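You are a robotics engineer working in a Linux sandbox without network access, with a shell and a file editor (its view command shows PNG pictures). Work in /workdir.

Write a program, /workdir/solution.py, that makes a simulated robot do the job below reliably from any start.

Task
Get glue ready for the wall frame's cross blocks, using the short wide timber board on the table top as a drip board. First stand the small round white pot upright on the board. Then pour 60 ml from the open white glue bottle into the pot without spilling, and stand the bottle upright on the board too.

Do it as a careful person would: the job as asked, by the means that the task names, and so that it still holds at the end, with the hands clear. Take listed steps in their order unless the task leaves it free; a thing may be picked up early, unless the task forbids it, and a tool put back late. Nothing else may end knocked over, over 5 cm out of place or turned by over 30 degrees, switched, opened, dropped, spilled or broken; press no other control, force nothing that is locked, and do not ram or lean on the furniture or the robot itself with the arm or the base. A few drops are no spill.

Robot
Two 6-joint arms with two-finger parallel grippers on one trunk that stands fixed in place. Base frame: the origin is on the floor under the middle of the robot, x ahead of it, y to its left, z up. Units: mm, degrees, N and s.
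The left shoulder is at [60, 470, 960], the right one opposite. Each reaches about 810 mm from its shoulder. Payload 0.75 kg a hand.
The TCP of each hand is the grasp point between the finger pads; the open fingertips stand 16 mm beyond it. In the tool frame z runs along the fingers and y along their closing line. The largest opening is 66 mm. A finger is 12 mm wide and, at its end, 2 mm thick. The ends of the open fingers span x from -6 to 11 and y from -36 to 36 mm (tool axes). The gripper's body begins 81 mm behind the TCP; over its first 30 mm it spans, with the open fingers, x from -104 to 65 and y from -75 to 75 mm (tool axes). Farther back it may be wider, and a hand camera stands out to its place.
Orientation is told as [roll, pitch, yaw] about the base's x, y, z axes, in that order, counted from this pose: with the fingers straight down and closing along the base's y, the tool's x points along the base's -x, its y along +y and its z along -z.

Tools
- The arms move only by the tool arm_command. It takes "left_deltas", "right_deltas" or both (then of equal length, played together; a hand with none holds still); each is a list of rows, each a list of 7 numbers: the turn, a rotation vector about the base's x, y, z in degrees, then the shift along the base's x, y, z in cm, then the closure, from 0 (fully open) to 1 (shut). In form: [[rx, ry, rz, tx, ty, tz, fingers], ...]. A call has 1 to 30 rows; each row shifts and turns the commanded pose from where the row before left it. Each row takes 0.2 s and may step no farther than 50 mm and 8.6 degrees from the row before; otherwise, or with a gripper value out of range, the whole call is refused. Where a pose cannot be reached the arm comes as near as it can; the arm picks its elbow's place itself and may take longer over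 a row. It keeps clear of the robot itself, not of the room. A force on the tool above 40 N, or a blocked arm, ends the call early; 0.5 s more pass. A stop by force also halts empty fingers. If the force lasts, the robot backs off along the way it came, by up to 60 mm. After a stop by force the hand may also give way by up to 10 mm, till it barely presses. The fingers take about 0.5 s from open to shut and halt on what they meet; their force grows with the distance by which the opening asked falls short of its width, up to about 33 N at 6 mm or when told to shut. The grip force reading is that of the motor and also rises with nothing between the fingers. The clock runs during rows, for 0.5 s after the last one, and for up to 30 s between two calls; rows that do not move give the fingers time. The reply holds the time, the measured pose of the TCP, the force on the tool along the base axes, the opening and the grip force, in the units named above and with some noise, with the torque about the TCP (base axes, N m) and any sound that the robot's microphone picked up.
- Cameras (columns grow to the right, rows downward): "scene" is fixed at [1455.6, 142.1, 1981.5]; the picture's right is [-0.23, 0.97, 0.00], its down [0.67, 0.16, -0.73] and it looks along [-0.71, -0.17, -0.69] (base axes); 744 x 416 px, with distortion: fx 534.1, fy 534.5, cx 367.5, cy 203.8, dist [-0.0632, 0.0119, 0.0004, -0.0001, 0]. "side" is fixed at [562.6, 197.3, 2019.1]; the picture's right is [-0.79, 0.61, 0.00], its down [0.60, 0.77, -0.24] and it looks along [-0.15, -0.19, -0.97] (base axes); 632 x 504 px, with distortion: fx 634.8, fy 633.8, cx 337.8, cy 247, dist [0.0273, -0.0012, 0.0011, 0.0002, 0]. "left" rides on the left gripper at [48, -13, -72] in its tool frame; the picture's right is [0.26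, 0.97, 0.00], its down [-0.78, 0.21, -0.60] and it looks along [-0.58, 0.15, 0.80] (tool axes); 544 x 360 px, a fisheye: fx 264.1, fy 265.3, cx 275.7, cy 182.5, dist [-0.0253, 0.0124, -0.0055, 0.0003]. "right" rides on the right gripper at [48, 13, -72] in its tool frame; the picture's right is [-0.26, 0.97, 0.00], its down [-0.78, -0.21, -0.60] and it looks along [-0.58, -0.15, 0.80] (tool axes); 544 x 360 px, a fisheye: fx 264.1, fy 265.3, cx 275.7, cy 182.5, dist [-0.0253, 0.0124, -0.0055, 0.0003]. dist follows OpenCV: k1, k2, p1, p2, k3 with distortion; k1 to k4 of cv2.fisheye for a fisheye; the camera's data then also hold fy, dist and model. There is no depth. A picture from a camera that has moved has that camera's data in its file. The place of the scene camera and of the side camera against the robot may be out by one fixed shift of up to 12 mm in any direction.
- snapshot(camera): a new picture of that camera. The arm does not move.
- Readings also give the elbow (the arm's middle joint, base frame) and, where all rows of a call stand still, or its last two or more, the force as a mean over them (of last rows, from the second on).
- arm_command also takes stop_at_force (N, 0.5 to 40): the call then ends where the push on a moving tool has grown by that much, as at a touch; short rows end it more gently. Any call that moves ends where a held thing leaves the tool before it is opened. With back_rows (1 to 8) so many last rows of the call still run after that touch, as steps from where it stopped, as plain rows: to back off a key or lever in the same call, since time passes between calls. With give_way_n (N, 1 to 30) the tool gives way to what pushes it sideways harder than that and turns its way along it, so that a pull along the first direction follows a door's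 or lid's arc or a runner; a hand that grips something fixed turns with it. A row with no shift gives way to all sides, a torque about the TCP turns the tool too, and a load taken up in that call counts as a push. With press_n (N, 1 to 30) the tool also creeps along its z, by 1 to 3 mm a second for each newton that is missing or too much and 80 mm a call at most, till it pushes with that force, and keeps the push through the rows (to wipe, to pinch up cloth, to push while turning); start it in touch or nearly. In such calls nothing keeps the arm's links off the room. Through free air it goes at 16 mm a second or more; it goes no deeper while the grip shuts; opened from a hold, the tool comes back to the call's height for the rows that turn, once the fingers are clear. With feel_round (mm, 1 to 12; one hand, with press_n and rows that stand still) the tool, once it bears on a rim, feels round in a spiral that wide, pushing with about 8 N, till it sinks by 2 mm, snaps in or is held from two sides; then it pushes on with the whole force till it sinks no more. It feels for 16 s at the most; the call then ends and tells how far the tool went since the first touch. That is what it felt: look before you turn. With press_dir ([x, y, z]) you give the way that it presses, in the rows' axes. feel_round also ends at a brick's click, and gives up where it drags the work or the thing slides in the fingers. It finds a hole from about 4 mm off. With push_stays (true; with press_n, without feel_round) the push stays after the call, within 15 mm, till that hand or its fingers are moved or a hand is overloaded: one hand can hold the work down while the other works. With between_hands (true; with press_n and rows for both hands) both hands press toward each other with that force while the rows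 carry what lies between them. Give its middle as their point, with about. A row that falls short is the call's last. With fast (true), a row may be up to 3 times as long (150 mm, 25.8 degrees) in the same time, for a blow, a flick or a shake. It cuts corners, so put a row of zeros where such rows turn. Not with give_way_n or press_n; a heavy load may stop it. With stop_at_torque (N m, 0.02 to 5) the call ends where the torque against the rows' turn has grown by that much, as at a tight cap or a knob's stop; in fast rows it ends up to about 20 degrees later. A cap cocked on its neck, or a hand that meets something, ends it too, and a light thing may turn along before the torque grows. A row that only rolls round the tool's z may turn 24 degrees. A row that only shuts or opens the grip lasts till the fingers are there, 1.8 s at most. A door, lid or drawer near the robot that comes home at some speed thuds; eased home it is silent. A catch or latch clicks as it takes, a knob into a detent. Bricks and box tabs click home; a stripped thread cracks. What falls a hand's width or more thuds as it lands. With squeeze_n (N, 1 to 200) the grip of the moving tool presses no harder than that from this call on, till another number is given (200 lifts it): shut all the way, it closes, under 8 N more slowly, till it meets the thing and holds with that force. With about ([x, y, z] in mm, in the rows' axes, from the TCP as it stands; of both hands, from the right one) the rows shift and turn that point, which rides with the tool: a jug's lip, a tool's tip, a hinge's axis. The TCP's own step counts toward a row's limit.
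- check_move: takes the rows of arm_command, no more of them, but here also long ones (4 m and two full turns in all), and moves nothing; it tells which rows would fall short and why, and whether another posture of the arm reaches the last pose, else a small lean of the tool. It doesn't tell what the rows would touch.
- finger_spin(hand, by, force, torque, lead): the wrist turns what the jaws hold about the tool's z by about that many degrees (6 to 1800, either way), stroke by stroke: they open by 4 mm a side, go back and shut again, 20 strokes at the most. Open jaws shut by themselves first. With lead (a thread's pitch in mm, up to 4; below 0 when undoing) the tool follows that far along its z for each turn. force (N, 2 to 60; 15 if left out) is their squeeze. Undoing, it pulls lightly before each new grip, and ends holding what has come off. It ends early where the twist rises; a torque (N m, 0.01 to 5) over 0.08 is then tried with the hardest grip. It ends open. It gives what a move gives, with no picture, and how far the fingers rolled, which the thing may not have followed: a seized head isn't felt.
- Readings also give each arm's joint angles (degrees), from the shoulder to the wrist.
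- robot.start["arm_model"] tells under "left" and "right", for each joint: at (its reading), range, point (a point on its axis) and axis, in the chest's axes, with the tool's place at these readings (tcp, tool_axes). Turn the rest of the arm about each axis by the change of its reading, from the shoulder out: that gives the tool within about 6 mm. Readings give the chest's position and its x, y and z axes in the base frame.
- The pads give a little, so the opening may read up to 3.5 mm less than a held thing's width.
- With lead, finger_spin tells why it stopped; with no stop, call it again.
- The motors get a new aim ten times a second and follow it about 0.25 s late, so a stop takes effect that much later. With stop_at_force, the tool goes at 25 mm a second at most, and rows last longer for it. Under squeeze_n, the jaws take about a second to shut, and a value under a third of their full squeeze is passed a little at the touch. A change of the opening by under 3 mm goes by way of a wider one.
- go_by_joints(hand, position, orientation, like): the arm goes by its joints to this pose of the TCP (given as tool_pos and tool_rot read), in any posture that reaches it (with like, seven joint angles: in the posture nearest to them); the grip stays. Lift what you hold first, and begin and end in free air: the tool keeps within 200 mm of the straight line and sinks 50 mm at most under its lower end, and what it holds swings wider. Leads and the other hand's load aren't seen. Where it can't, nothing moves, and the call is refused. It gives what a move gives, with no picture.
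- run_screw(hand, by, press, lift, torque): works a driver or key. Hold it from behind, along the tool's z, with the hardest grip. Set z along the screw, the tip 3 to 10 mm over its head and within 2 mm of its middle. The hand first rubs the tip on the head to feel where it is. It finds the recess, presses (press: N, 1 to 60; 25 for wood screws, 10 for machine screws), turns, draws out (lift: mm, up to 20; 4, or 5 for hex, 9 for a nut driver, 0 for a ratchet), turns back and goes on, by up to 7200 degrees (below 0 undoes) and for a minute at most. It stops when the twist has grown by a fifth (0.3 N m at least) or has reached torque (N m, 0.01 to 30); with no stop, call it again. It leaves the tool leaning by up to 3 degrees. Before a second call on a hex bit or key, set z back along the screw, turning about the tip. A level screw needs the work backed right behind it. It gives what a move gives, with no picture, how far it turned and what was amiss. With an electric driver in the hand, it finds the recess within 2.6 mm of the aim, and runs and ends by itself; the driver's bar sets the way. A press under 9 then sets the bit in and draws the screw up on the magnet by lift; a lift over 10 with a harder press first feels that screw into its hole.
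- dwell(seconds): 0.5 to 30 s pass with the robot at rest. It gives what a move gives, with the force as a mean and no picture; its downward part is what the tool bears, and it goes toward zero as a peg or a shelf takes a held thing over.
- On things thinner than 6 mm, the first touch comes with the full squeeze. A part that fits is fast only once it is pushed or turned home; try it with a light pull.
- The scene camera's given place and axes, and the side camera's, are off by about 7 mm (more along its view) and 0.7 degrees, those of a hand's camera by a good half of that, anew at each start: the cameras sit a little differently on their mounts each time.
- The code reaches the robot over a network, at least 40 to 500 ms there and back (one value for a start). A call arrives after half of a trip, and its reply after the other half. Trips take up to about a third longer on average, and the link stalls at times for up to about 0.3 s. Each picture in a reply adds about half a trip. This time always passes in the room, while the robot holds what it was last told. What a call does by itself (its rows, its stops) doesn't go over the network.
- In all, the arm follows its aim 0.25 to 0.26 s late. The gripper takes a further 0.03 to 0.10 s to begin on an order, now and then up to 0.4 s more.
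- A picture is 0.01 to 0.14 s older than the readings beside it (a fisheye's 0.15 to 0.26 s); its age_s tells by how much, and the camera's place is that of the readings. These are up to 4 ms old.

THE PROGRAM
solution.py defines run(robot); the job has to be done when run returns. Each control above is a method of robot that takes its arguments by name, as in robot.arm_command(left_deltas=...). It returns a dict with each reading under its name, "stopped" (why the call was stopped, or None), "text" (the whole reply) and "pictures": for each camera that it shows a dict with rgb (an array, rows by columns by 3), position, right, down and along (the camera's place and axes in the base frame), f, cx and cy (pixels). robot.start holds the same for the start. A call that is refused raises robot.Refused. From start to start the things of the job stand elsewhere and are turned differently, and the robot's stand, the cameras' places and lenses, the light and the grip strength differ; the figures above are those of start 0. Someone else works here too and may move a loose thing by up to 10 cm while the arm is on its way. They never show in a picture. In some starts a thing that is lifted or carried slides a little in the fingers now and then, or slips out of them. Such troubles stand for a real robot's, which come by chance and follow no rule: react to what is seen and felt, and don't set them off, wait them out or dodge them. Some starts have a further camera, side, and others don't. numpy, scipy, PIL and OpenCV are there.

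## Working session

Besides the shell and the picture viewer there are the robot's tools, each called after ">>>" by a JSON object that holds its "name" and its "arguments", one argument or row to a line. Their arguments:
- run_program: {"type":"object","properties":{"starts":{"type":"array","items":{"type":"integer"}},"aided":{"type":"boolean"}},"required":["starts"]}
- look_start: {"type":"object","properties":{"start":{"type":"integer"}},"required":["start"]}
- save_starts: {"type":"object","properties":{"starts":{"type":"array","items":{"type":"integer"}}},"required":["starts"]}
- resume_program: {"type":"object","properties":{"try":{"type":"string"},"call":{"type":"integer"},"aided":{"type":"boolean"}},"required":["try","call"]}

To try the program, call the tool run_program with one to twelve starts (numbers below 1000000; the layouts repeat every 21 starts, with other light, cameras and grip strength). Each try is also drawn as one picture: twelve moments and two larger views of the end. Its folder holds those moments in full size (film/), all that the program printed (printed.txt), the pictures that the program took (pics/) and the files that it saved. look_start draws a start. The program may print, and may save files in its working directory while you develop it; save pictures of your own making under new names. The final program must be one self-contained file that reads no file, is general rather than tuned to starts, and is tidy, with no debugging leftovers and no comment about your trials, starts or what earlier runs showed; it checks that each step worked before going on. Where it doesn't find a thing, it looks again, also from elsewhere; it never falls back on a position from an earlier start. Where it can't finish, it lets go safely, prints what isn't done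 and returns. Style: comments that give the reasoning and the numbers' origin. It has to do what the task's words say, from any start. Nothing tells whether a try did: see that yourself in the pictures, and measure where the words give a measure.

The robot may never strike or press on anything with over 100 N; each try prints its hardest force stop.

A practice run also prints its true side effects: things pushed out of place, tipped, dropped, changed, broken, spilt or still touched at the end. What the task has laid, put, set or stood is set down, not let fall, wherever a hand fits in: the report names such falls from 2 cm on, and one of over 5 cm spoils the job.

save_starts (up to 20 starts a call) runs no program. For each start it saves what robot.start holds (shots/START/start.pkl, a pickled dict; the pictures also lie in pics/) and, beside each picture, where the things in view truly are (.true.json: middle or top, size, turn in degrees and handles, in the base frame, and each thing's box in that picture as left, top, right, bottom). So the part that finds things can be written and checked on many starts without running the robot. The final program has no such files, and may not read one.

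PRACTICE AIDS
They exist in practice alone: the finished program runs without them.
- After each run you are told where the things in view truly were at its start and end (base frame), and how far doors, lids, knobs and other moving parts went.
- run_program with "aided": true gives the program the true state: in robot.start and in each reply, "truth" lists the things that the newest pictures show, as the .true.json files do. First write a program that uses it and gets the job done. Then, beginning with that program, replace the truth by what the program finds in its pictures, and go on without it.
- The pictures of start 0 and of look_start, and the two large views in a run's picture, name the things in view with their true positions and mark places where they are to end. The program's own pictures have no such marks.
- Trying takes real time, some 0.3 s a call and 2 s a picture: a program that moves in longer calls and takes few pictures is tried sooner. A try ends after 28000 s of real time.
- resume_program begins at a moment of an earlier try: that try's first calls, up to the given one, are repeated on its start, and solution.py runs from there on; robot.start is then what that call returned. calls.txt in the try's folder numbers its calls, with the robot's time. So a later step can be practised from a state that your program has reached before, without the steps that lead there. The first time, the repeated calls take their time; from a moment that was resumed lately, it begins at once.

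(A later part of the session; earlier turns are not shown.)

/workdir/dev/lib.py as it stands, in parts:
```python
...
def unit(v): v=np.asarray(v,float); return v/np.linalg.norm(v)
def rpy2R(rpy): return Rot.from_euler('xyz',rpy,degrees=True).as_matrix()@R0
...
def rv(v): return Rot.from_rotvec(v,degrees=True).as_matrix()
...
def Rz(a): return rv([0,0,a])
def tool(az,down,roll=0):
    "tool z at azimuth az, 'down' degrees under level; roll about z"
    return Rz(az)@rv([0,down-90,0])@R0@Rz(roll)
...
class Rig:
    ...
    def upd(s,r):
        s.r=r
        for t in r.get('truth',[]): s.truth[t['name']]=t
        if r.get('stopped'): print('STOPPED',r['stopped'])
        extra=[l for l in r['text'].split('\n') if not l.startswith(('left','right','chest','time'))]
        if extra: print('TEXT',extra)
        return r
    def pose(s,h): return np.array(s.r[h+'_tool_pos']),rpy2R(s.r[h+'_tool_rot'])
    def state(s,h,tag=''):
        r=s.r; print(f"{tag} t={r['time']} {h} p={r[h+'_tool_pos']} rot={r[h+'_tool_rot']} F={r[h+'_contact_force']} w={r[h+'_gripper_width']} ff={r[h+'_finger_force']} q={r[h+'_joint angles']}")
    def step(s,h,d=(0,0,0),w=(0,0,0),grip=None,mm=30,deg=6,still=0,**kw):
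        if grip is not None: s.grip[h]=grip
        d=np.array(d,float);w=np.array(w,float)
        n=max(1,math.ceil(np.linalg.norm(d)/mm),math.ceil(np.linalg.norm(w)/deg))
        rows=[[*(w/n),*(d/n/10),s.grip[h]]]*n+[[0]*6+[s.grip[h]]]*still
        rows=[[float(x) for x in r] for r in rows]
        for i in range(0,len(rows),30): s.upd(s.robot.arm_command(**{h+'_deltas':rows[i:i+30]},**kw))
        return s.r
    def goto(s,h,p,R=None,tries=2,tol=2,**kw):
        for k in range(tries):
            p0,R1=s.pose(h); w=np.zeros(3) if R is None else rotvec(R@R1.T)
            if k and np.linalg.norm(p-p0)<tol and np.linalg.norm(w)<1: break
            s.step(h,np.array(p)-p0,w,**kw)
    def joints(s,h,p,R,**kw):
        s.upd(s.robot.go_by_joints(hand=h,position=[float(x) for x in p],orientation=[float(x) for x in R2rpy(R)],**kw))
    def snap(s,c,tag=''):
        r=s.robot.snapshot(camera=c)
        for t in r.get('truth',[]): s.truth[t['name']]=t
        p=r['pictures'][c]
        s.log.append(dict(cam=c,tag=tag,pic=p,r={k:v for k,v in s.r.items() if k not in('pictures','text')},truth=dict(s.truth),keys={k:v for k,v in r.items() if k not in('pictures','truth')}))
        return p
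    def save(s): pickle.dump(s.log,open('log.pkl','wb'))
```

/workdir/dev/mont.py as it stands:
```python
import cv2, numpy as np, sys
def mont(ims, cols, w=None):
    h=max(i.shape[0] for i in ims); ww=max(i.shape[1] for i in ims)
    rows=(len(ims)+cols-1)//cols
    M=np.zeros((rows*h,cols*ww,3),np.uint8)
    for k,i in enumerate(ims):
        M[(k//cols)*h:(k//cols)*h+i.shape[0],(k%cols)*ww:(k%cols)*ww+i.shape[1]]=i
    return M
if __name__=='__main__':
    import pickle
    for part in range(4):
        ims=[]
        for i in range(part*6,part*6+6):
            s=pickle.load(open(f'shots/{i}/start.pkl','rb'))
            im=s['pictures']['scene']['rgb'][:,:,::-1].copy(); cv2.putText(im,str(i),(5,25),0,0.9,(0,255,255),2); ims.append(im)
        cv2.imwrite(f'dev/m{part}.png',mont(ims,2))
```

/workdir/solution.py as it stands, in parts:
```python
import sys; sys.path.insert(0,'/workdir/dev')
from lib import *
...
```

>>> {"name": "run_program", "arguments": {
  "starts": [0],
  "aided": true
}}

```text
start 0: the program ran to its end; ended at 39 s after 33 calls; force stops 4, the hardest at 40 N; side effects: none; picture: runs/004_start0/film.png
truly, at the start (base frame, mm): glue pot middle [571.0, -217.0, 923.0], turned -109.0 degrees; dusty timber offcut middle [592.0, 133.0, 919.0], turned 16.0 degrees; glue bottle middle [527.0, 301.0, 984.0], turned 109.0 degrees
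truly, at the end (base frame, mm): glue pot middle [517.0, -176.0, 923.0], turned -105.0 degrees; dusty timber offcut middle [592.0, 133.0, 919.0], turned 16.0 degrees; glue bottle middle [527.0, 301.0, 984.0], turned 109.0 degrees; glue bottle cap middle [700.0, 350.0, 908.0], turned -90.0 degrees; clamp screw middle [822.0, -325.0, 910.0], turned to 0.0 degrees (shut 0.0, open 5400.0); paint brush middle [835.0, -205.0, 907.0], turned -55.0 degrees; clamp pad middle [896.0, -325.0, 910.0], slid to 0.0 (shut 0.0, open 60.0); C-clamp middle [922.0, -355.0, 910.0], turned -180.0 degrees
truly, parts that move: clamp screw turns from 0 (shut) to 5400 (open) degrees: 0 at the start, 0 to 0 on the way, 0 at the end; clamp pad slides from 0 (shut) to 60 (open) mm: 0 at the start, 0 to 0 on the way, 0 at the end
.7, -1.9]
STOPPED stopped in row 4 (right hand): the force on the tool passed its limit at 40 N (the readings are from after the stop); the commanded pose is now the measured one
TEXT ['stops so far: 3, the hardest at 40 N', 'stopped in row 4 (right hand): the force on the tool passed its limit at 40 N (the readings are from after the stop); the commanded pose is now the measured one']
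STOPPED stopped in row 4 (right hand): the force on the tool passed its limit at 40 N (the readings are from after the stop); the commanded pose is now the measured one
TEXT ['stops so far: 4, the hardest at 40 N', 'stopped in row 4 (right hand): the force on the tool passed its limit at 40 N (the readings are from after the stop); the commanded pose is now the measured one']
 t=19.0 right p=[562.8, -253.6, 918.7] rot=[0.5, 11.0, 26.3] F=[-2.8, -1.3, -2.9] w=40.2 ff=0.1 q=[23.3, 65.0, 0.0, 9.1, -0.1, 117.0, -3.0]
TEXT ['stops so far: 4, the hardest at 40 N']
 t=21.7 right p=[562.5, -249.7, 916.6] rot=[0.8, 10.8, 26.6] F=[-2.7, 0.7, -4.0] w=0.0 ff=26.1 q=[23.6, 64.7, 0.0, 10.0, 0.2, 116.1, -2.9]
{'name': 'glue pot', 'centre': [517.0, -176.0, 923.0], 'size': [84.0, 82.0, 45.0], 'yaw': -105.0, 'tilt': 0, 'foot_top_z': [900.0, 945.0]}
TEXT ['stops so far: 4, the hardest at 40 N']
 t=23.3 right p=[561.1, -251.4, 916.5] rot=[0.5, 11.4, 26.4] F=[-1.6, -0.6, -8.0] w=0.0 ff=26.4 q=[23.6, 64.6, 0.0, 10.4, 0.0, 116.4, -2.8]
{'name': 'glue pot', 'centre': [517.0, -176.0, 923.0], 'size': [84.0, 82.0, 45.0], 'yaw': -105.0, 'tilt': 0, 'foot_top_z': [900.0, 945.0]}
TEXT ['stops so far: 4, the hardest at 40 N']
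TEXT ['stops so far: 4, the hardest at 40 N']
 t=27.9 left p=[432.5, 268.9, 1060.2] rot=[-0.3, -65.1, 19.1] F=[8.8, -14.1, 0.7] w=66.1 ff=0.1 q=[52.3, -1.4, 0.0, 114.4, -72.3, 64.2, 104.7]
TEXT ['stops so far: 4, the hardest at 40 N']
TEXT ['stops so far: 4, the hardest at 40 N']
 t=31.1 left p=[459.6, 280.0, 997.7] rot=[0.9, -75.1, 18.1] F=[-3.5, 3.1, 4.2] w=66.1 ff=0.2 q=[49.3, 9.3, 0.0, 121.8, -92.6, 64.0, 128.5]
TEXT ['stops so far: 4, the hardest at 40 N']
TEXT ['stops so far: 4, the hardest at 40 N']
 t=35.2 left p=[460.9, 325.4, 1015.8] rot=[4.1, -69.9, -23.2] F=[12.1, -7.4, -5.8] w=66.1 ff=0.1 q=[20.6, -11.2, 0.0, 138.5, -174.5, 17.2, 173.8]
TEXT ['stops so far: 4, the hardest at 40 N']
TEXT ['stops so far: 4, the hardest at 40 N']
 t=37.9 left p=[459.7, 324.2, 1015.7] rot=[7.2, -66.6, -27.4] F=[-0.9, -5.5, -12.9] w=66.1 ff=0.1 q=[20.4, -12.0, 0.0, 136.9, -176.1, 11.6, 173.4]
```

```bash
cd /workdir; cut -c1-260 runs/004_start0/printed.txt | head -20; cat runs/004_start0/calls.txt | head -20; cat > dev/showlog.py <<'E'
import pickle,sys,cv2,numpy as np
sys.path.insert(0,'/workdir/dev')
from mont import mont
L=pickle.load(open(sys.argv[1]+'/log.pkl','rb'))
sel=eval(sys.argv[2]) if len(sys.argv)>2 else range(len(L))
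sc=float(sys.argv[3]) if len(sys.argv)>3 else 1
cols=int(sys.argv[4]) if len(sys.argv)>4 else 3
ims=[]
for i in sel:
    e=L[i]; im=e['pic']['rgb'][:,:,::-1].copy()
    k=544/im.shape[1]*sc
    im=cv2.resize(im,None,fx=k,fy=k,interpolation=cv2.INTER_CUBIC if k>1 else cv2.INTER_AREA)
    cv2.putText(im,f"{i} {e['cam']} {e['tag']}",(5,18),0,0.55,(0,255,255),2); ims.append(im)
cv2.imwrite('/workdir/dev/v.png',mont(ims,cols))
E
python3 dev/showlog.py runs/004_start0
```

```text
 t=5.4 right p=[529.2, -260.1, 1075.8] rot=[-0.3, 0.9, 24.0] F=[-3.4, -2.8, -2.3] w=65.9 ff=0.1 q=[24.2, 46.3, 0.0, 13.5, -0.4, 121.2, -0.1]
 t=8.2 right p=[541.6, -244.6, 1048.2] rot=[-0.3, 0.4, 25.0] F=[-4.4, -1.7, 2.2] w=65.9 ff=0.0 q=[25.2, 49.9, 0.0, 12.3, -0.3, 118.3, 0.0]
STOPPED stopped in row 5 (right hand): the force on the tool passed its limit at 40 N (the readings are from after the stop); the commanded pose is now the measured one
TEXT ['stops so far: 1, the hardest at 40 N', 'stopped in row 5 (right hand): the force on the tool passed its limit at 40 N (the readings are from after the stop); the commanded pose is now the measured one']
STOPPED stopped in row 2 (right hand): the force on the tool passed its limit at 40 N (the readings are from after the stop); the commanded pose is now the measured one
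TEXT ['stops so far: 2, the hardest at 40 N', 'stopped in row 2 (right hand): the force on the tool passed its limit at 40 N (the readings are from after the stop); the commanded pose is now the measured one']
 t=12.5 right p=[548.0, -235.4, 1003.6] rot=[0.0, 3.9, 25.7] F=[6.6, 2.7, 6.5] w=65.9 ff=0.0 q=[25.6, 56.0, 0.0, 9.5, 0.0, 118.4, -0.1]
TEXT ['stops so far: 2, the hardest at 40 N']
TEXT ['stops so far: 2, the hardest at 40 N']
 t=15.4 right p=[566.4, -243.3, 982.8] rot=[0.2, 2.5, 26.0] F=[6.8, 2.9, 0.2] w=40.2 ff=0.0 q=[24.1, 57.9, 0.0, 10.0, 0.1, 114.7, -1.9]
STOPPED stopped in row 4 (right hand): the force on the tool passed its limit at 40 N (the readings are from after the stop); the commanded pose is now the measured one
TEXT ['stops so far: 3, the hardest at 40 N', 'stopped in row 4 (right hand): the force on the tool passed its limit at 40 N (the readings are from after the stop); the commanded pose is now the measured one']
STOPPED stopped in row 4 (right hand): the force on the tool passed its limit at 40 N (the readings are from after the stop); the commanded pose is now the measured one
TEXT ['stops so far: 4, the hardest at 40 N', 'stopped in row 4 (right hand): the force on the tool passed its limit at 40 N (the readings are from after the stop); the commanded pose is now the measured one']
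 t=19.0 right p=[562.8, -253.6, 918.7] rot=[0.5, 11.0, 26.3] F=[-2.8, -1.3, -2.9] w=40.2 ff=0.1 q=[23.3, 65.0, 0.0, 9.1, -0.1, 117.0, -3.0]
TEXT ['stops so far: 4, the hardest at 40 N']
 t=21.7 right p=[562.5, -249.7, 916.6] rot=[0.8, 10.8, 26.6] F=[-2.7, 0.7, -4.0] w=0.0 ff=26.1 q=[23.6, 64.7, 0.0, 10.0, 0.2, 116.1, -2.9]
{'name': 'glue pot', 'centre': [517.0, -176.0, 923.0], 'size': [84.0, 82.0, 45.0], 'yaw': -105.0, 'tilt': 0, 'foot_top_z': [900.0, 945.0]}
TEXT ['stops so far: 4, the hardest at 40 N']
 t=23.3 right p=[561.1, -251.4, 916.5] rot=[0.5, 11.4, 26.4] F=[-1.6, -0.6, -8.0] w=0.0 ff=26.4 q=[23.6, 64.6, 0.0, 10.4, 0.0, 116.4, -2.8]
1 4.3 s arm_command
2 5.4 s arm_command
3 5.7 s snapshot
4 7.2 s arm_command
5 8.2 s arm_command
6 8.6 s snapshot
7 11.2 s arm_command
8 12.5 s arm_command
9 12.9 s snapshot
10 14.1 s arm_command
11 15.4 s arm_command
12 15.7 s snapshot
13 17.4 s arm_command
14 19.0 s arm_command
15 19.3 s snapshot
16 19.9 s snapshot
17 21.7 s arm_command
18 22.1 s snapshot
19 23.3 s arm_command
20 23.7 s snapshot
```

View /workdir/dev/v.png

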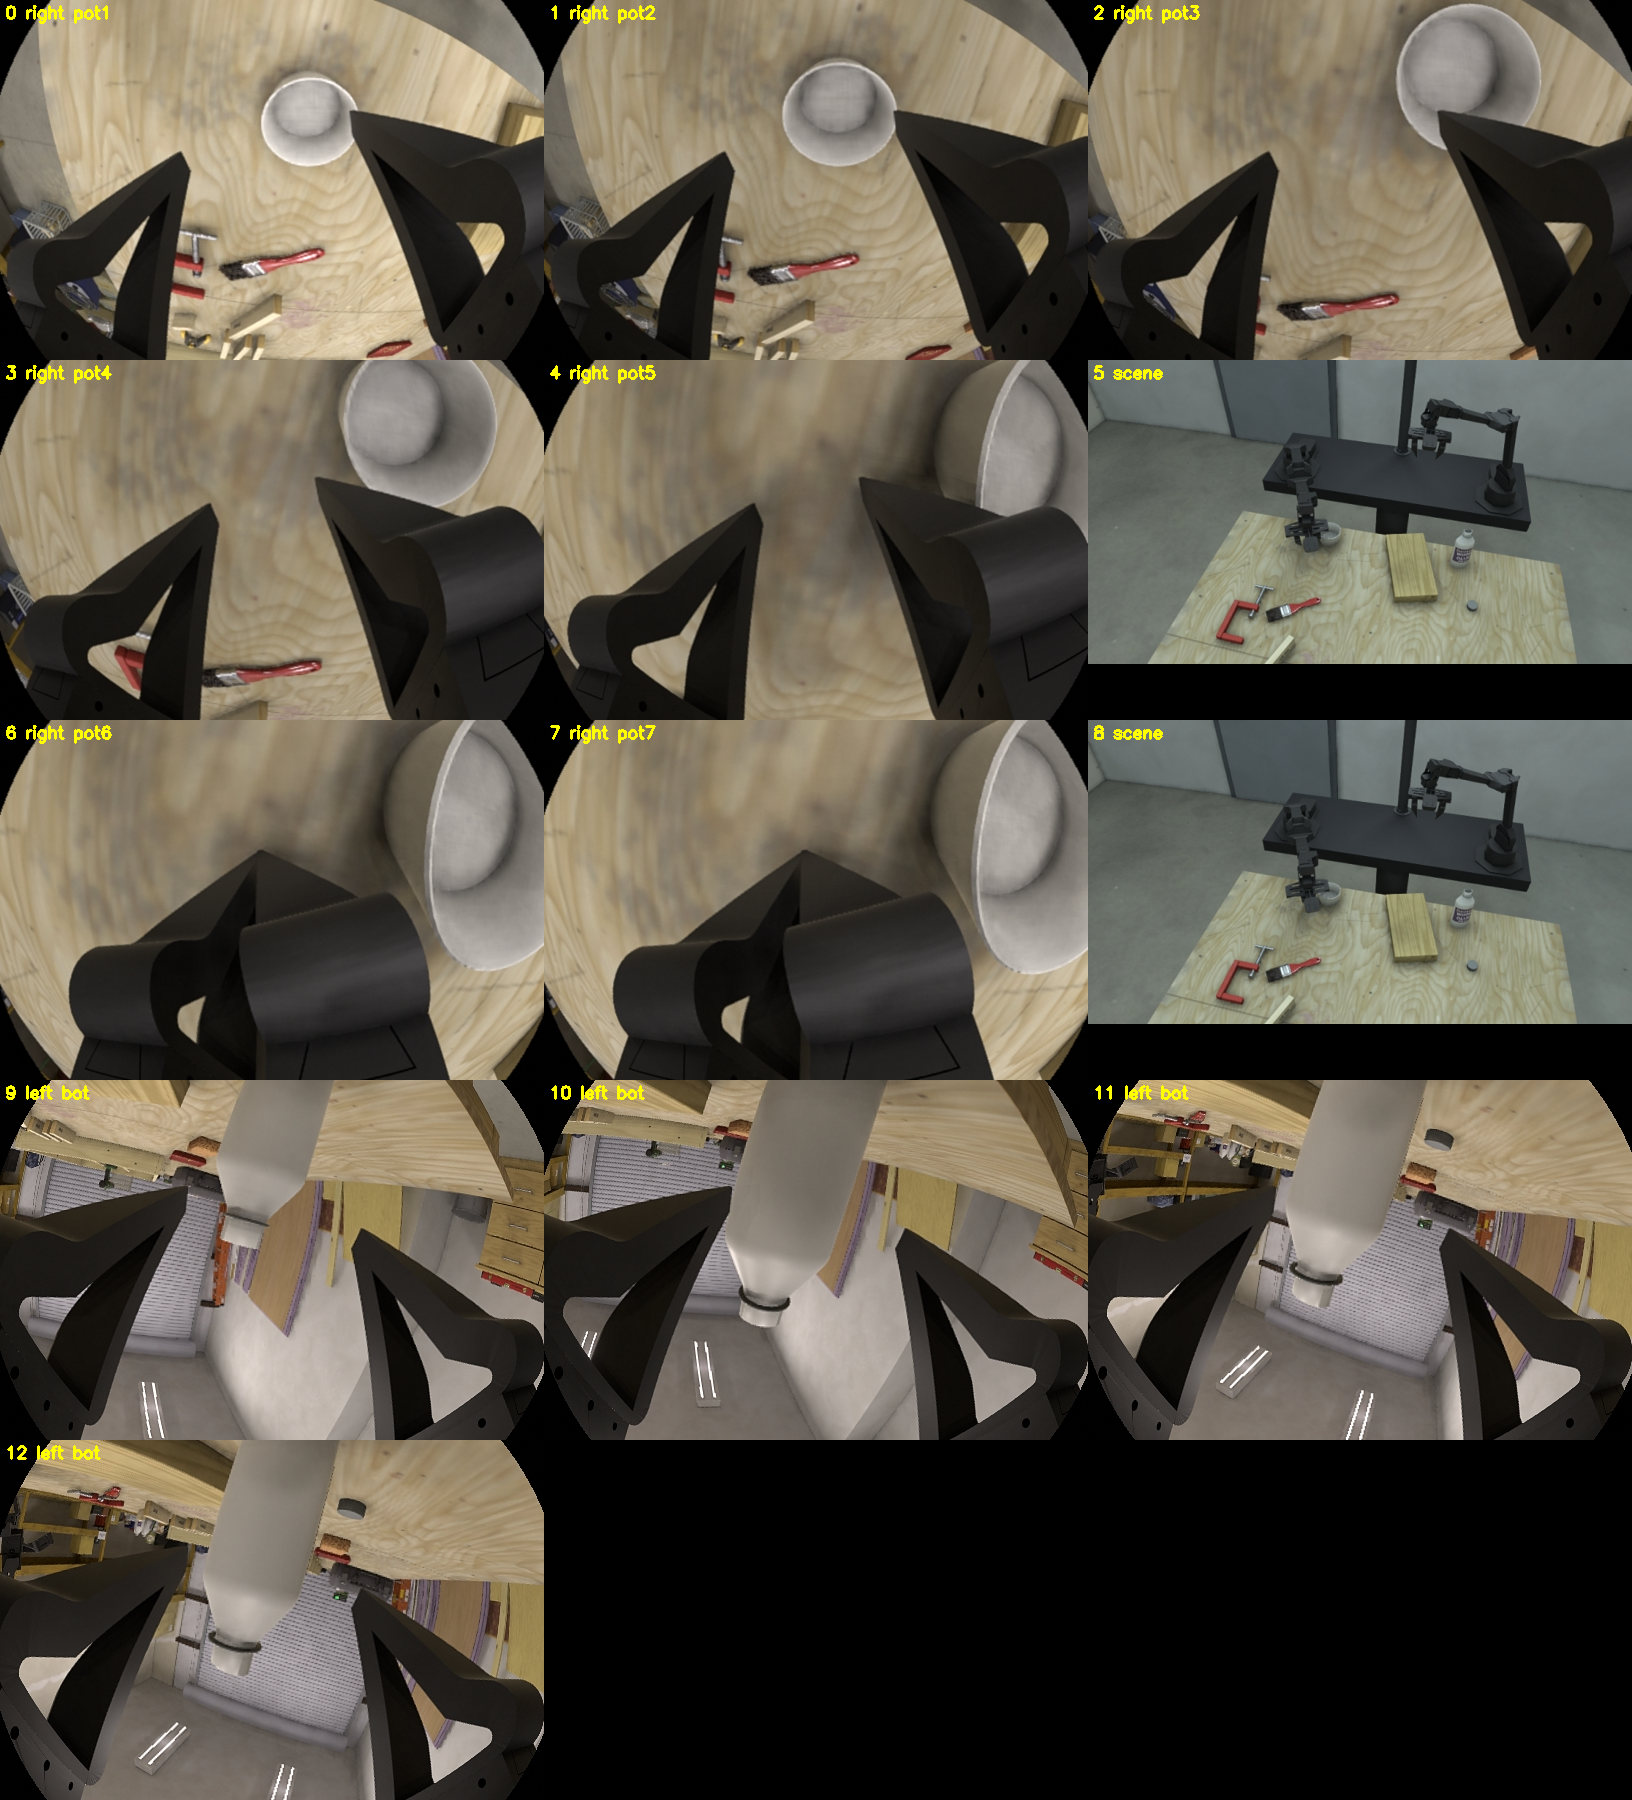

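```bash
cd /workdir; cat > dev/reach.py <<'E'
import json,glob,numpy as np
for i in range(21):
    th={}
    for f in glob.glob(f'shots/{i}/pics/*.true.json'):
        for t in json.load(open(f))['things']: th[t['name']]=t
    P=np.array(th['glue pot']['centre'][:2]);B=np.array(th['glue bottle']['centre'][:2]);D=np.array(th['dusty timber offcut']['centre'][:2]);a=np.radians(th['dusty timber offcut']['yaw'])
    L=np.array([60,470]);R=np.array([60,-470])
    u=np.array([np.cos(a),np.sin(a)]);v=np.array([-u[1],u[0]])
    G=np.array([D+x*u+y*v for x in np.linspace(-85,85,35) for y in (-20,-10,0,10,20)])
    dr=np.linalg.norm(G-R,axis=1);dl=np.linalg.norm(G-L,axis=1)
    k=np.argmin(np.maximum(dr,dl-50))
    rad=np.degrees(np.arctan2(*(B-L)[::-1])); off=(th['glue bottle']['yaw']-rad+90)%180-90
    G2=np.array([D+x*u+y*v for x in np.linspace(-100,100,41) for y in (-30,-15,0,15,30)]); G2=G2[np.linalg.norm(G2-G[k],axis=1)>110]
    print(i,'pot R %.0f'%np.linalg.norm(P-R),'| place R %.0f L %.0f'%(dr[k],dl[k]),G[k].round(),'| bottle L %.0f R %.0f off %.0f'%(np.linalg.norm(B-L),np.linalg.norm(B-R),off),'| bottle place L %.0f'%np.linalg.norm(G2-L,axis=1).min(), 'bottle-board gap %.0f'%np.linalg.norm(np.maximum(np.abs([(B-D)@u,(B-D)@v])-[135,70],0)),'pot gap %.0f'%np.linalg.norm(np.maximum(np.abs([(P-D)@u,(P-D)@v])-[135,70],0)))
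E
python3 dev/reach.py
```

```text
0 pot R 570 | place R 722 L 593 [516.  90.] | bottle L 497 R 901 off -51 | bottle place L 618 bottle-board gap 109 pot gap 261
1 pot R 586 | place R 603 L 661 [481. -39.] | bottle L 530 R 833 off -86 | bottle place L 728 bottle-board gap 169 pot gap 169
2 pot R 604 | place R 641 L 673 [519. -22.] | bottle L 537 R 1022 off -65 | bottle place L 525 bottle-board gap 194 pot gap 113
3 pot R 498 | place R 578 L 673 [471. -63.] | bottle L 599 R 849 off -0 | bottle place L 737 bottle-board gap 203 pot gap 170
4 pot R 552 | place R 699 L 618 [520.  57.] | bottle L 590 R 926 off 30 | bottle place L 636 bottle-board gap 87 pot gap 347
5 pot R 726 | place R 648 L 667 [520. -13.] | bottle L 554 R 889 off -60 | bottle place L 540 bottle-board gap 50 pot gap 97
6 pot R 482 | place R 412 L 747 [ 377. -206.] | bottle L 653 R 667 off -5 | bottle place L 786 bottle-board gap 159 pot gap 108
7 pot R 496 | place R 572 L 697 [483. -85.] | bottle L 558 R 914 off -42 | bottle place L 719 bottle-board gap 238 pot gap 81
8 pot R 613 | place R 634 L 682 [520. -34.] | bottle L 572 R 871 off -74 | bottle place L 595 bottle-board gap 113 pot gap 76
9 pot R 637 | place R 657 L 755 [583. -74.] | bottle L 586 R 941 off 45 | bottle place L 795 bottle-board gap 276 pot gap 138
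10 pot R 579 | place R 705 L 675 [565.  22.] | bottle L 581 R 880 off 52 | bottle place L 705 bottle-board gap 111 pot gap 232
11 pot R 622 | place R 648 L 661 [516.  -9.] | bottle L 473 R 952 off -25 | bottle place L 536 bottle-board gap 152 pot gap 187
12 pot R 603 | place R 693 L 573 [480.  81.] | bottle L 626 R 1017 off -51 | bottle place L 476 bottle-board gap 95 pot gap 186
13 pot R 493 | place R 584 L 704 [497. -82.] | bottle L 639 R 943 off -13 | bottle place L 752 bottle-board gap 250 pot gap 80
14 pot R 464 | place R 690 L 741 [599. -38.] | bottle L 598 R 924 off 25 | bottle place L 817 bottle-board gap 191 pot gap 203
15 pot R 467 | place R 621 L 706 [526. -60.] | bottle L 540 R 803 off 20 | bottle place L 804 bottle-board gap 182 pot gap 226
16 pot R 538 | place R 659 L 669 [529.  -7.] | bottle L 473 R 1030 off 59 | bottle place L 550 bottle-board gap 232 pot gap 108
17 pot R 614 | place R 601 L 658 [478. -39.] | bottle L 552 R 946 off 24 | bottle place L 733 bottle-board gap 311 pot gap 160
18 pot R 468 | place R 587 L 702 [498. -78.] | bottle L 588 R 873 off -48 | bottle place L 786 bottle-board gap 249 pot gap 81
19 pot R 607 | place R 716 L 672 [570.  33.] | bottle L 594 R 1041 off -22 | bottle place L 560 bottle-board gap 136 pot gap 213
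20 pot R 608 | place R 715 L 644 [549.  51.] | bottle L 590 R 929 off -23 | bottle place L 663 bottle-board gap 102 pot gap 167
```

```bash
cd /workdir; cat >> dev/lib.py <<'E'
SH={'left':np.array([60,470,960.]),'right':np.array([60,-470,960.])}
L1,L2,L3,OFF=305.7,300.,200.,11.25
def Ry(a): return rv([0,a,0])
def ik(h,p,R,flip=1):
    s=1 if h=='right' else -1
    w=np.array(p)-L3*R[:,2]-SH[h]; az=np.degrees(np.arctan2(w[1],w[0])); d=np.linalg.norm(w)
    c=(d*d-L1*L1-L2*L2)/(2*L1*L2); bend=np.degrees(np.arccos(np.clip(c,-1,1)))
    a=np.degrees(np.arctan2(np.hypot(w[0],w[1]),w[2]))-np.degrees(np.arctan2(L2*np.sin(np.radians(bend)),L1+L2*np.cos(np.radians(bend))))
    M=(Rz(az)@Ry(a+bend)).T@R
    q5=flip*np.degrees(np.arccos(np.clip(M[2,2],-1,1)))
    q4=np.degrees(np.arctan2(flip*M[1,2],flip*M[0,2])); q6=np.degrees(np.arctan2(flip*M[2,1],-flip*M[2,0]))
    return np.array([s*az,a-OFF,0,bend+OFF,s*q4,q5,s*q6])
E
cat > dev/t.py <<'E'
import sys; sys.path.insert(0,'dev')
from lib import *
np.set_printoptions(precision=1,suppress=True)
print(ik('left',[452.4, 451.0, 1049.9],rpy2R([-0.6, -68.7, -9.3]),-1),[-3.6, -22.0, 0.0, 139.3, -67.3, -13.8, 61.9])
print(ik('right',[466.5, -343.5, 1144.0],rpy2R([0.5, 1.2, 0.1])),[16.9, 19.0, 0.0, 47.6, 1.0, 114.5, 17.1])
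for f in (1,-1):
  print('flip',f)
  for az in (-48,-8):
    R=tool(az,20)
    for d in (90,0): print(az,d,ik('left',np.array([591,192,995])-Rz(az)@[d,0,0],R,f))
  for az,roll in ((-25,0),(-25,90),(-25,-90),(-70,0),(-70,90),(-70,-90)):
    R=tool(az,20,roll); print(az,roll,-R[:,0],ik('left',np.array([520,-75,1030])+R[:,0]*75,R,f))
  for roll in (180,150,-150,90,-90):
    R=tool(20,25,roll); print('w',roll,ik('right',[430,-150,1070],R,f))
E
python3 dev/t.py
```

```text
[ -3.6 -22.    0.  139.4 -66.9 -13.7  61.5] [-3.6, -22.0, 0.0, 139.3, -67.3, -13.8, 61.9]
[ 16.9  19.1   0.   47.4   0.9 114.6  17.2] [16.9, 19.0, 0.0, 47.6, 1.0, 114.5, 17.1]
flip 1
-48 90 [  11.7   10.4    0.   116.6  108.2   35.9 -126.2]
-48 0 [  18.8   22.3    0.    97.9  104.5   28.2 -117.2]
-8 90 [  43.1   10.1    0.   117.1 -109.6   35.   127. ]
-8 0 [  36.1   22.2    0.    98.2 -105.7   27.4  117.9]
-25 0 [ 0.3 -0.1  0.9] [ 59.6  43.    0.   68.6 -86.5  32.3  99.1]
-25 90 [-0.4 -0.9  0. ] [ 51.1  34.9   0.   69.3 -73.2  25.5  -9. ]
-25 -90 [0.4 0.9 0. ] [ 64.2  65.6   0.   11.2 -50.   50.8 142.5]
-70 0 [ 0.1 -0.3  0.9] [  41.7   41.2    0.    72.1   91.6   26.5 -102.2]
-70 90 [-0.9 -0.3  0. ] [  36.3   54.6    0.    32.9   54.2   40.  -149.5]
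-70 -90 [0.9 0.3 0. ] [50.5 34.8  0.  69.4 70.1 19.5 14.1]
w 180 [ 52.3  -2.6   0.  113.6 -76.1  29.9 -91. ]
w 150 [  52.3   -2.6    0.   113.6  -76.1   29.9 -121. ]
w -150 [ 52.3  -2.6   0.  113.6 -76.1  29.9 -61. ]
w 90 [ 52.3  -2.6   0.  113.6 -76.1  29.9 179. ]
w -90 [ 52.3  -2.6   0.  113.6 -76.1  29.9  -1. ]
flip -1
-48 90 [ 11.7  10.4   0.  116.6 -71.8 -35.9  53.8]
-48 0 [ 18.8  22.3   0.   97.9 -75.5 -28.2  62.8]
-8 90 [ 43.1  10.1   0.  117.1  70.4 -35.  -53. ]
-8 0 [ 36.1  22.2   0.   98.2  74.3 -27.4 -62.1]
-25 0 [ 0.3 -0.1  0.9] [ 59.6  43.    0.   68.6  93.5 -32.3 -80.9]
-25 90 [-0.4 -0.9  0. ] [ 51.1  34.9   0.   69.3 106.8 -25.5 171. ]
-25 -90 [0.4 0.9 0. ] [ 64.2  65.6   0.   11.2 130.  -50.8 -37.5]
-70 0 [ 0.1 -0.3  0.9] [ 41.7  41.2   0.   72.1 -88.4 -26.5  77.8]
-70 90 [-0.9 -0.3  0. ] [  36.3   54.6    0.    32.9 -125.8  -40.    30.5]
-70 -90 [0.9 0.3 0. ] [  50.5   34.8    0.    69.4 -109.9  -19.5 -165.9]
w 180 [ 52.3  -2.6   0.  113.6 103.9 -29.9  89. ]
w 150 [ 52.3  -2.6   0.  113.6 103.9 -29.9  59. ]
w -150 [ 52.3  -2.6   0.  113.6 103.9 -29.9 119. ]
w 90 [ 52.3  -2.6   0.  113.6 103.9 -29.9  -1. ]
w -90 [ 52.3  -2.6   0.  113.6 103.9 -29.9 179. ]
```

```bash
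cd /workdir; cat > solution.py <<'E'
import sys; sys.path.insert(0,'/workdir/dev')
from lib import *
def run(robot):
    g=Rig(robot)
    try: go(g)
    finally: g.save()
def T(g,n): return np.array(g.truth[n]['centre'])
def go(g):
    h='right'
    for k in range(2):
        pot=T(g,'glue pot')
        az=np.degrees(np.arctan2(pot[1]+470,pot[0]-60))
        R=tool(az,55)
        c=np.array([pot[0],pot[1],0])-R[:,1]*38
        g.goto(h,c+[0,0,935]-R[:,2]*(130,60)[k],R,grip=0.4,tries=1+k); g.state(h); g.snap(h,'pot1'); g.snap('scene')
    pot=T(g,'glue pot'); c=np.array([pot[0],pot[1],0])-R[:,1]*38
    g.goto(h,c+[0,0,937],R,mm=10); g.state(h); g.snap(h,'pot5')
    g.step(h,grip=1,still=2); g.state(h); g.snap(h,'pot6'); print(g.truth['glue pot'])
    g.step(h,[0,0,60],mm=15); g.state(h); g.snap(h,'pot7'); g.snap('scene'); print(g.truth['glue pot'])
    R=tool(30,55); c=np.array([500,-80,0])-R[:,1]*38
    g.goto(h,c+[0,0,997],R); g.state(h); g.snap(h,'pot8'); print(g.truth['glue pot'])
    g.goto(h,c+[0,0,974],R,mm=8); g.state(h); g.snap(h,'pot9'); print(g.truth['glue pot'])
    g.step(h,grip=0.6,still=2); g.step(h,-R[:,2]*90,mm=20); g.snap(h,'pot10'); print(g.truth['glue pot'])
    pot=T(g,'glue pot')
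    R=tool(20,25,180); cam=np.array([pot[0],pot[1],950])+Rz(50)@[-150,0,170]
    p=cam-R@[48,13,-72]
    g.step(h,[0,0,60],grip=0)
    g.joints(h,p,R,like=[float(x) for x in ik(h,p,R,1)]); g.state(h); g.snap(h,'watch')
    h='left'
    bot=T(g,'glue bottle')
    R=tool(-8,20,180); p=bot*[1,1,0]+[0,0,1130]-Rz(-8)@[90,0,0]
    g.joints(h,p,R,like=[float(x) for x in ik(h,p,R,1)]); g.state(h); g.snap(h,'look'); g.snap('scene')
    bot=T(g,'glue bottle')
    g.step(h,w=R[:,2]*-90); g.snap(h,'look')
    g.step(h,w=R[:,2]*-90); g.state(h)
    R=tool(-8,20)
    for d in (100,60,-5):
        bot=T(g,'glue bottle')
        g.goto(h,bot*[1,1,0]+[0,0,995]-Rz(-8)@[d,0,0],R,mm=15); g.state(h); g.snap(h,'pre'); print(g.truth['glue bottle'])
    g.step(h,grip=1,still=2); g.state(h); g.snap(h,'grip'); print(g.truth['glue bottle'])
    p,R=g.pose(h); mouth=R.T@(T(g,'glue bottle')+[0,0,84]-p); up=R.T@[0,0,1]
    g.step(h,[0,0,70],mm=15); g.state(h); g.snap(h,'lift'); g.snap('scene'); print(g.truth['glue bottle'])
    for roll in (0,30,45,50,55,60,65,70,75,80,85,85,85,85,70,50,0):
        R=tool(-25,20,roll); u=R@up; th=np.arccos(u[2]); side=unit(u*[1,1,0]) if roll else -R[:,1]
        mz=max(938+168*np.cos(th)+23*np.sin(th)+20,983+45)
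        m=np.array([pot[0],pot[1],mz])-side*(10+max(0,50-roll)*1.5)
        g.goto(h,m-R@mouth,R,tries=1); g.state(h); g.snap('right',f'roll {roll}'); g.snap('left',f'roll {roll}'); print(roll,np.degrees(th),g.truth['glue bottle'],g.truth['glue pot'])
        if roll in (60,85): g.snap('scene')
    R=tool(-25,20); p=np.array([590,-50,938+95+15]); g.goto(h,p,R); g.goto(h,p-[0,0,16],R,mm=5); g.state(h); g.snap('scene'); print(g.truth['glue bottle'])
    g.step(h,grip=0,still=2); g.step(h,Rz(-25)@[-90,0,0],mm=15); g.snap('scene'); g.snap('right'); g.snap('side')
E
sed -i "s/if not l.startswith(('left','right','chest','time'))/if not l.startswith(('left','right','chest','time','stop'))/" dev/lib.py
```

```text
(no output)
```

>>> {"name": "run_program", "arguments": {
  "starts": [3],
  "aided": true
}}

```text
start 3: the program ran to its end; ended at 112 s after 110 calls; force stops 0; side effects: none; picture: runs/005_start3/film.png
truly, at the start (base frame, mm): glue pot middle [535.0, -322.0, 923.0], turned -22.0 degrees; dusty timber offcut middle [556.0, -82.0, 919.0], turned 1.0 degrees; glue bottle middle [591.0, 192.0, 984.0], turned -28.0 degrees
truly, at the end (base frame, mm): glue pot middle [495.0, -78.0, 961.0], turned -12.0 degrees; dusty timber offcut middle [556.0, -82.0, 919.0], turned 1.0 degrees; glue bottle middle [587.0, -50.0, 1022.0], turned -35.0 degrees; glue bottle cap middle [700.0, 150.0, 908.0], turned -90.0 degrees; paint brush middle [835.0, -213.0, 907.0], turned -55.0 degrees
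truly, parts that move: clamp screw turns from 0 (shut) to 5400 (open) degrees: 0 at the start, 0 to 0 on the way, 0 at the end
7.1 left p=[554.0, -15.5, 1004.3] rot=[69.7, -4.5, -113.1] F=[-10.0, 13.1, -1.4] w=42.3 ff=27.1 q=[51.5, 38.2, 0.0, 68.4, -77.7, 25.6, 1.1]
85 78.78229739749295 {'name': 'glue bottle', 'centre': [559.0, 2.0, 1005.0], 'size': [64.0, 45.0, 168.0], 'yaw': -52.0, 'tilt': 73, 'foot_top_z': [947.0, 1062.0]} {'name': 'glue pot', 'centre': [496.0, -72.0, 961.0], 'size': [84.0, 82.0, 45.0], 'yaw': -13.0, 'tilt': 0, 'foot_top_z': [938.0, 983.0]}
 t=89.8 left p=[554.2, -16.0, 1005.4] rot=[70.1, -5.1, -113.0] F=[4.0, -6.5, 1.0] w=42.3 ff=27.4 q=[51.5, 38.3, 0.0, 68.3, -78.5, 25.6, 2.4]
85 78.78229739749295 {'name': 'glue bottle', 'centre': [559.0, 2.0, 1005.0], 'size': [64.0, 45.0, 168.0], 'yaw': -52.0, 'tilt': 73, 'foot_top_z': [947.0, 1063.0]} {'name': 'glue pot', 'centre': [496.0, -72.0, 961.0], 'size': [84.0, 82.0, 45.0], 'yaw': -13.0, 'tilt': 0, 'foot_top_z': [938.0, 983.0]}
 t=92.7 left p=[546.2, -17.6, 995.1] rot=[67.9, -17.5, -107.5] F=[10.1, -12.0, -5.3] w=42.3 ff=27.3 q=[52.4, 38.3, 0.0, 69.5, -78.4, 26.5, 16.7]
70 65.1863781152691 {'name': 'glue bottle', 'centre': [550.0, 1.0, 993.0], 'size': [64.0, 45.0, 168.0], 'yaw': -52.0, 'tilt': 60, 'foot_top_z': [921.0, 1064.0]} {'name': 'glue pot', 'centre': [496.0, -72.0, 961.0], 'size': [84.0, 82.0, 45.0], 'yaw': -13.0, 'tilt': 0, 'foot_top_z': [938.0, 983.0]}
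 t=95.4 left p=[533.8, -28.2, 1018.3] rot=[63.8, -35.7, -97.7] F=[2.4, -0.1, -10.2] w=42.3 ff=27.4 q=[54.4, 37.4, 0.0, 66.6, -72.1, 30.1, 30.1]
50 46.74656326505954 {'name': 'glue bottle', 'centre': [535.0, -12.0, 1013.0], 'size': [64.0, 45.0, 168.0], 'yaw': -50.0, 'tilt': 43, 'foot_top_z': [930.0, 1097.0]} {'name': 'glue pot', 'centre': [495.0, -78.0, 961.0], 'size': [84.0, 82.0, 45.0], 'yaw': -12.0, 'tilt': 0, 'foot_top_z': [938.0, 983.0]}
 t=99.0 left p=[534.4, -8.8, 1061.9] rot=[2.2, -69.8, -24.3] F=[13.8, -21.0, -2.8] w=42.3 ff=27.5 q=[53.6, 32.5, 0.0, 67.2, -67.3, 32.3, 74.8]
0 0.12106471280963069 {'name': 'glue bottle', 'centre': [531.0, 1.0, 1052.0], 'size': [64.0, 45.0, 168.0], 'yaw': -34.0, 'tilt': 4, 'foot_top_z': [965.0, 1138.0]} {'name': 'glue pot', 'centre': [495.0, -78.0, 961.0], 'size': [84.0, 82.0, 45.0], 'yaw': -12.0, 'tilt': 0, 'foot_top_z': [938.0, 983.0]}
 t=105.8 left p=[591.7, -50.6, 1032.1] rot=[1.5, -70.4, -26.8] F=[12.6, -18.6, 5.3] w=42.4 ff=27.0 q=[50.6, 50.7, 0.0, 40.2, -51.4, 31.0, 55.5]
{'name': 'glue bottle', 'centre': [589.0, -43.0, 1023.0], 'size': [64.0, 45.0, 168.0], 'yaw': -37.0, 'tilt': 5, 'foot_top_z': [936.0, 1110.0]}
```

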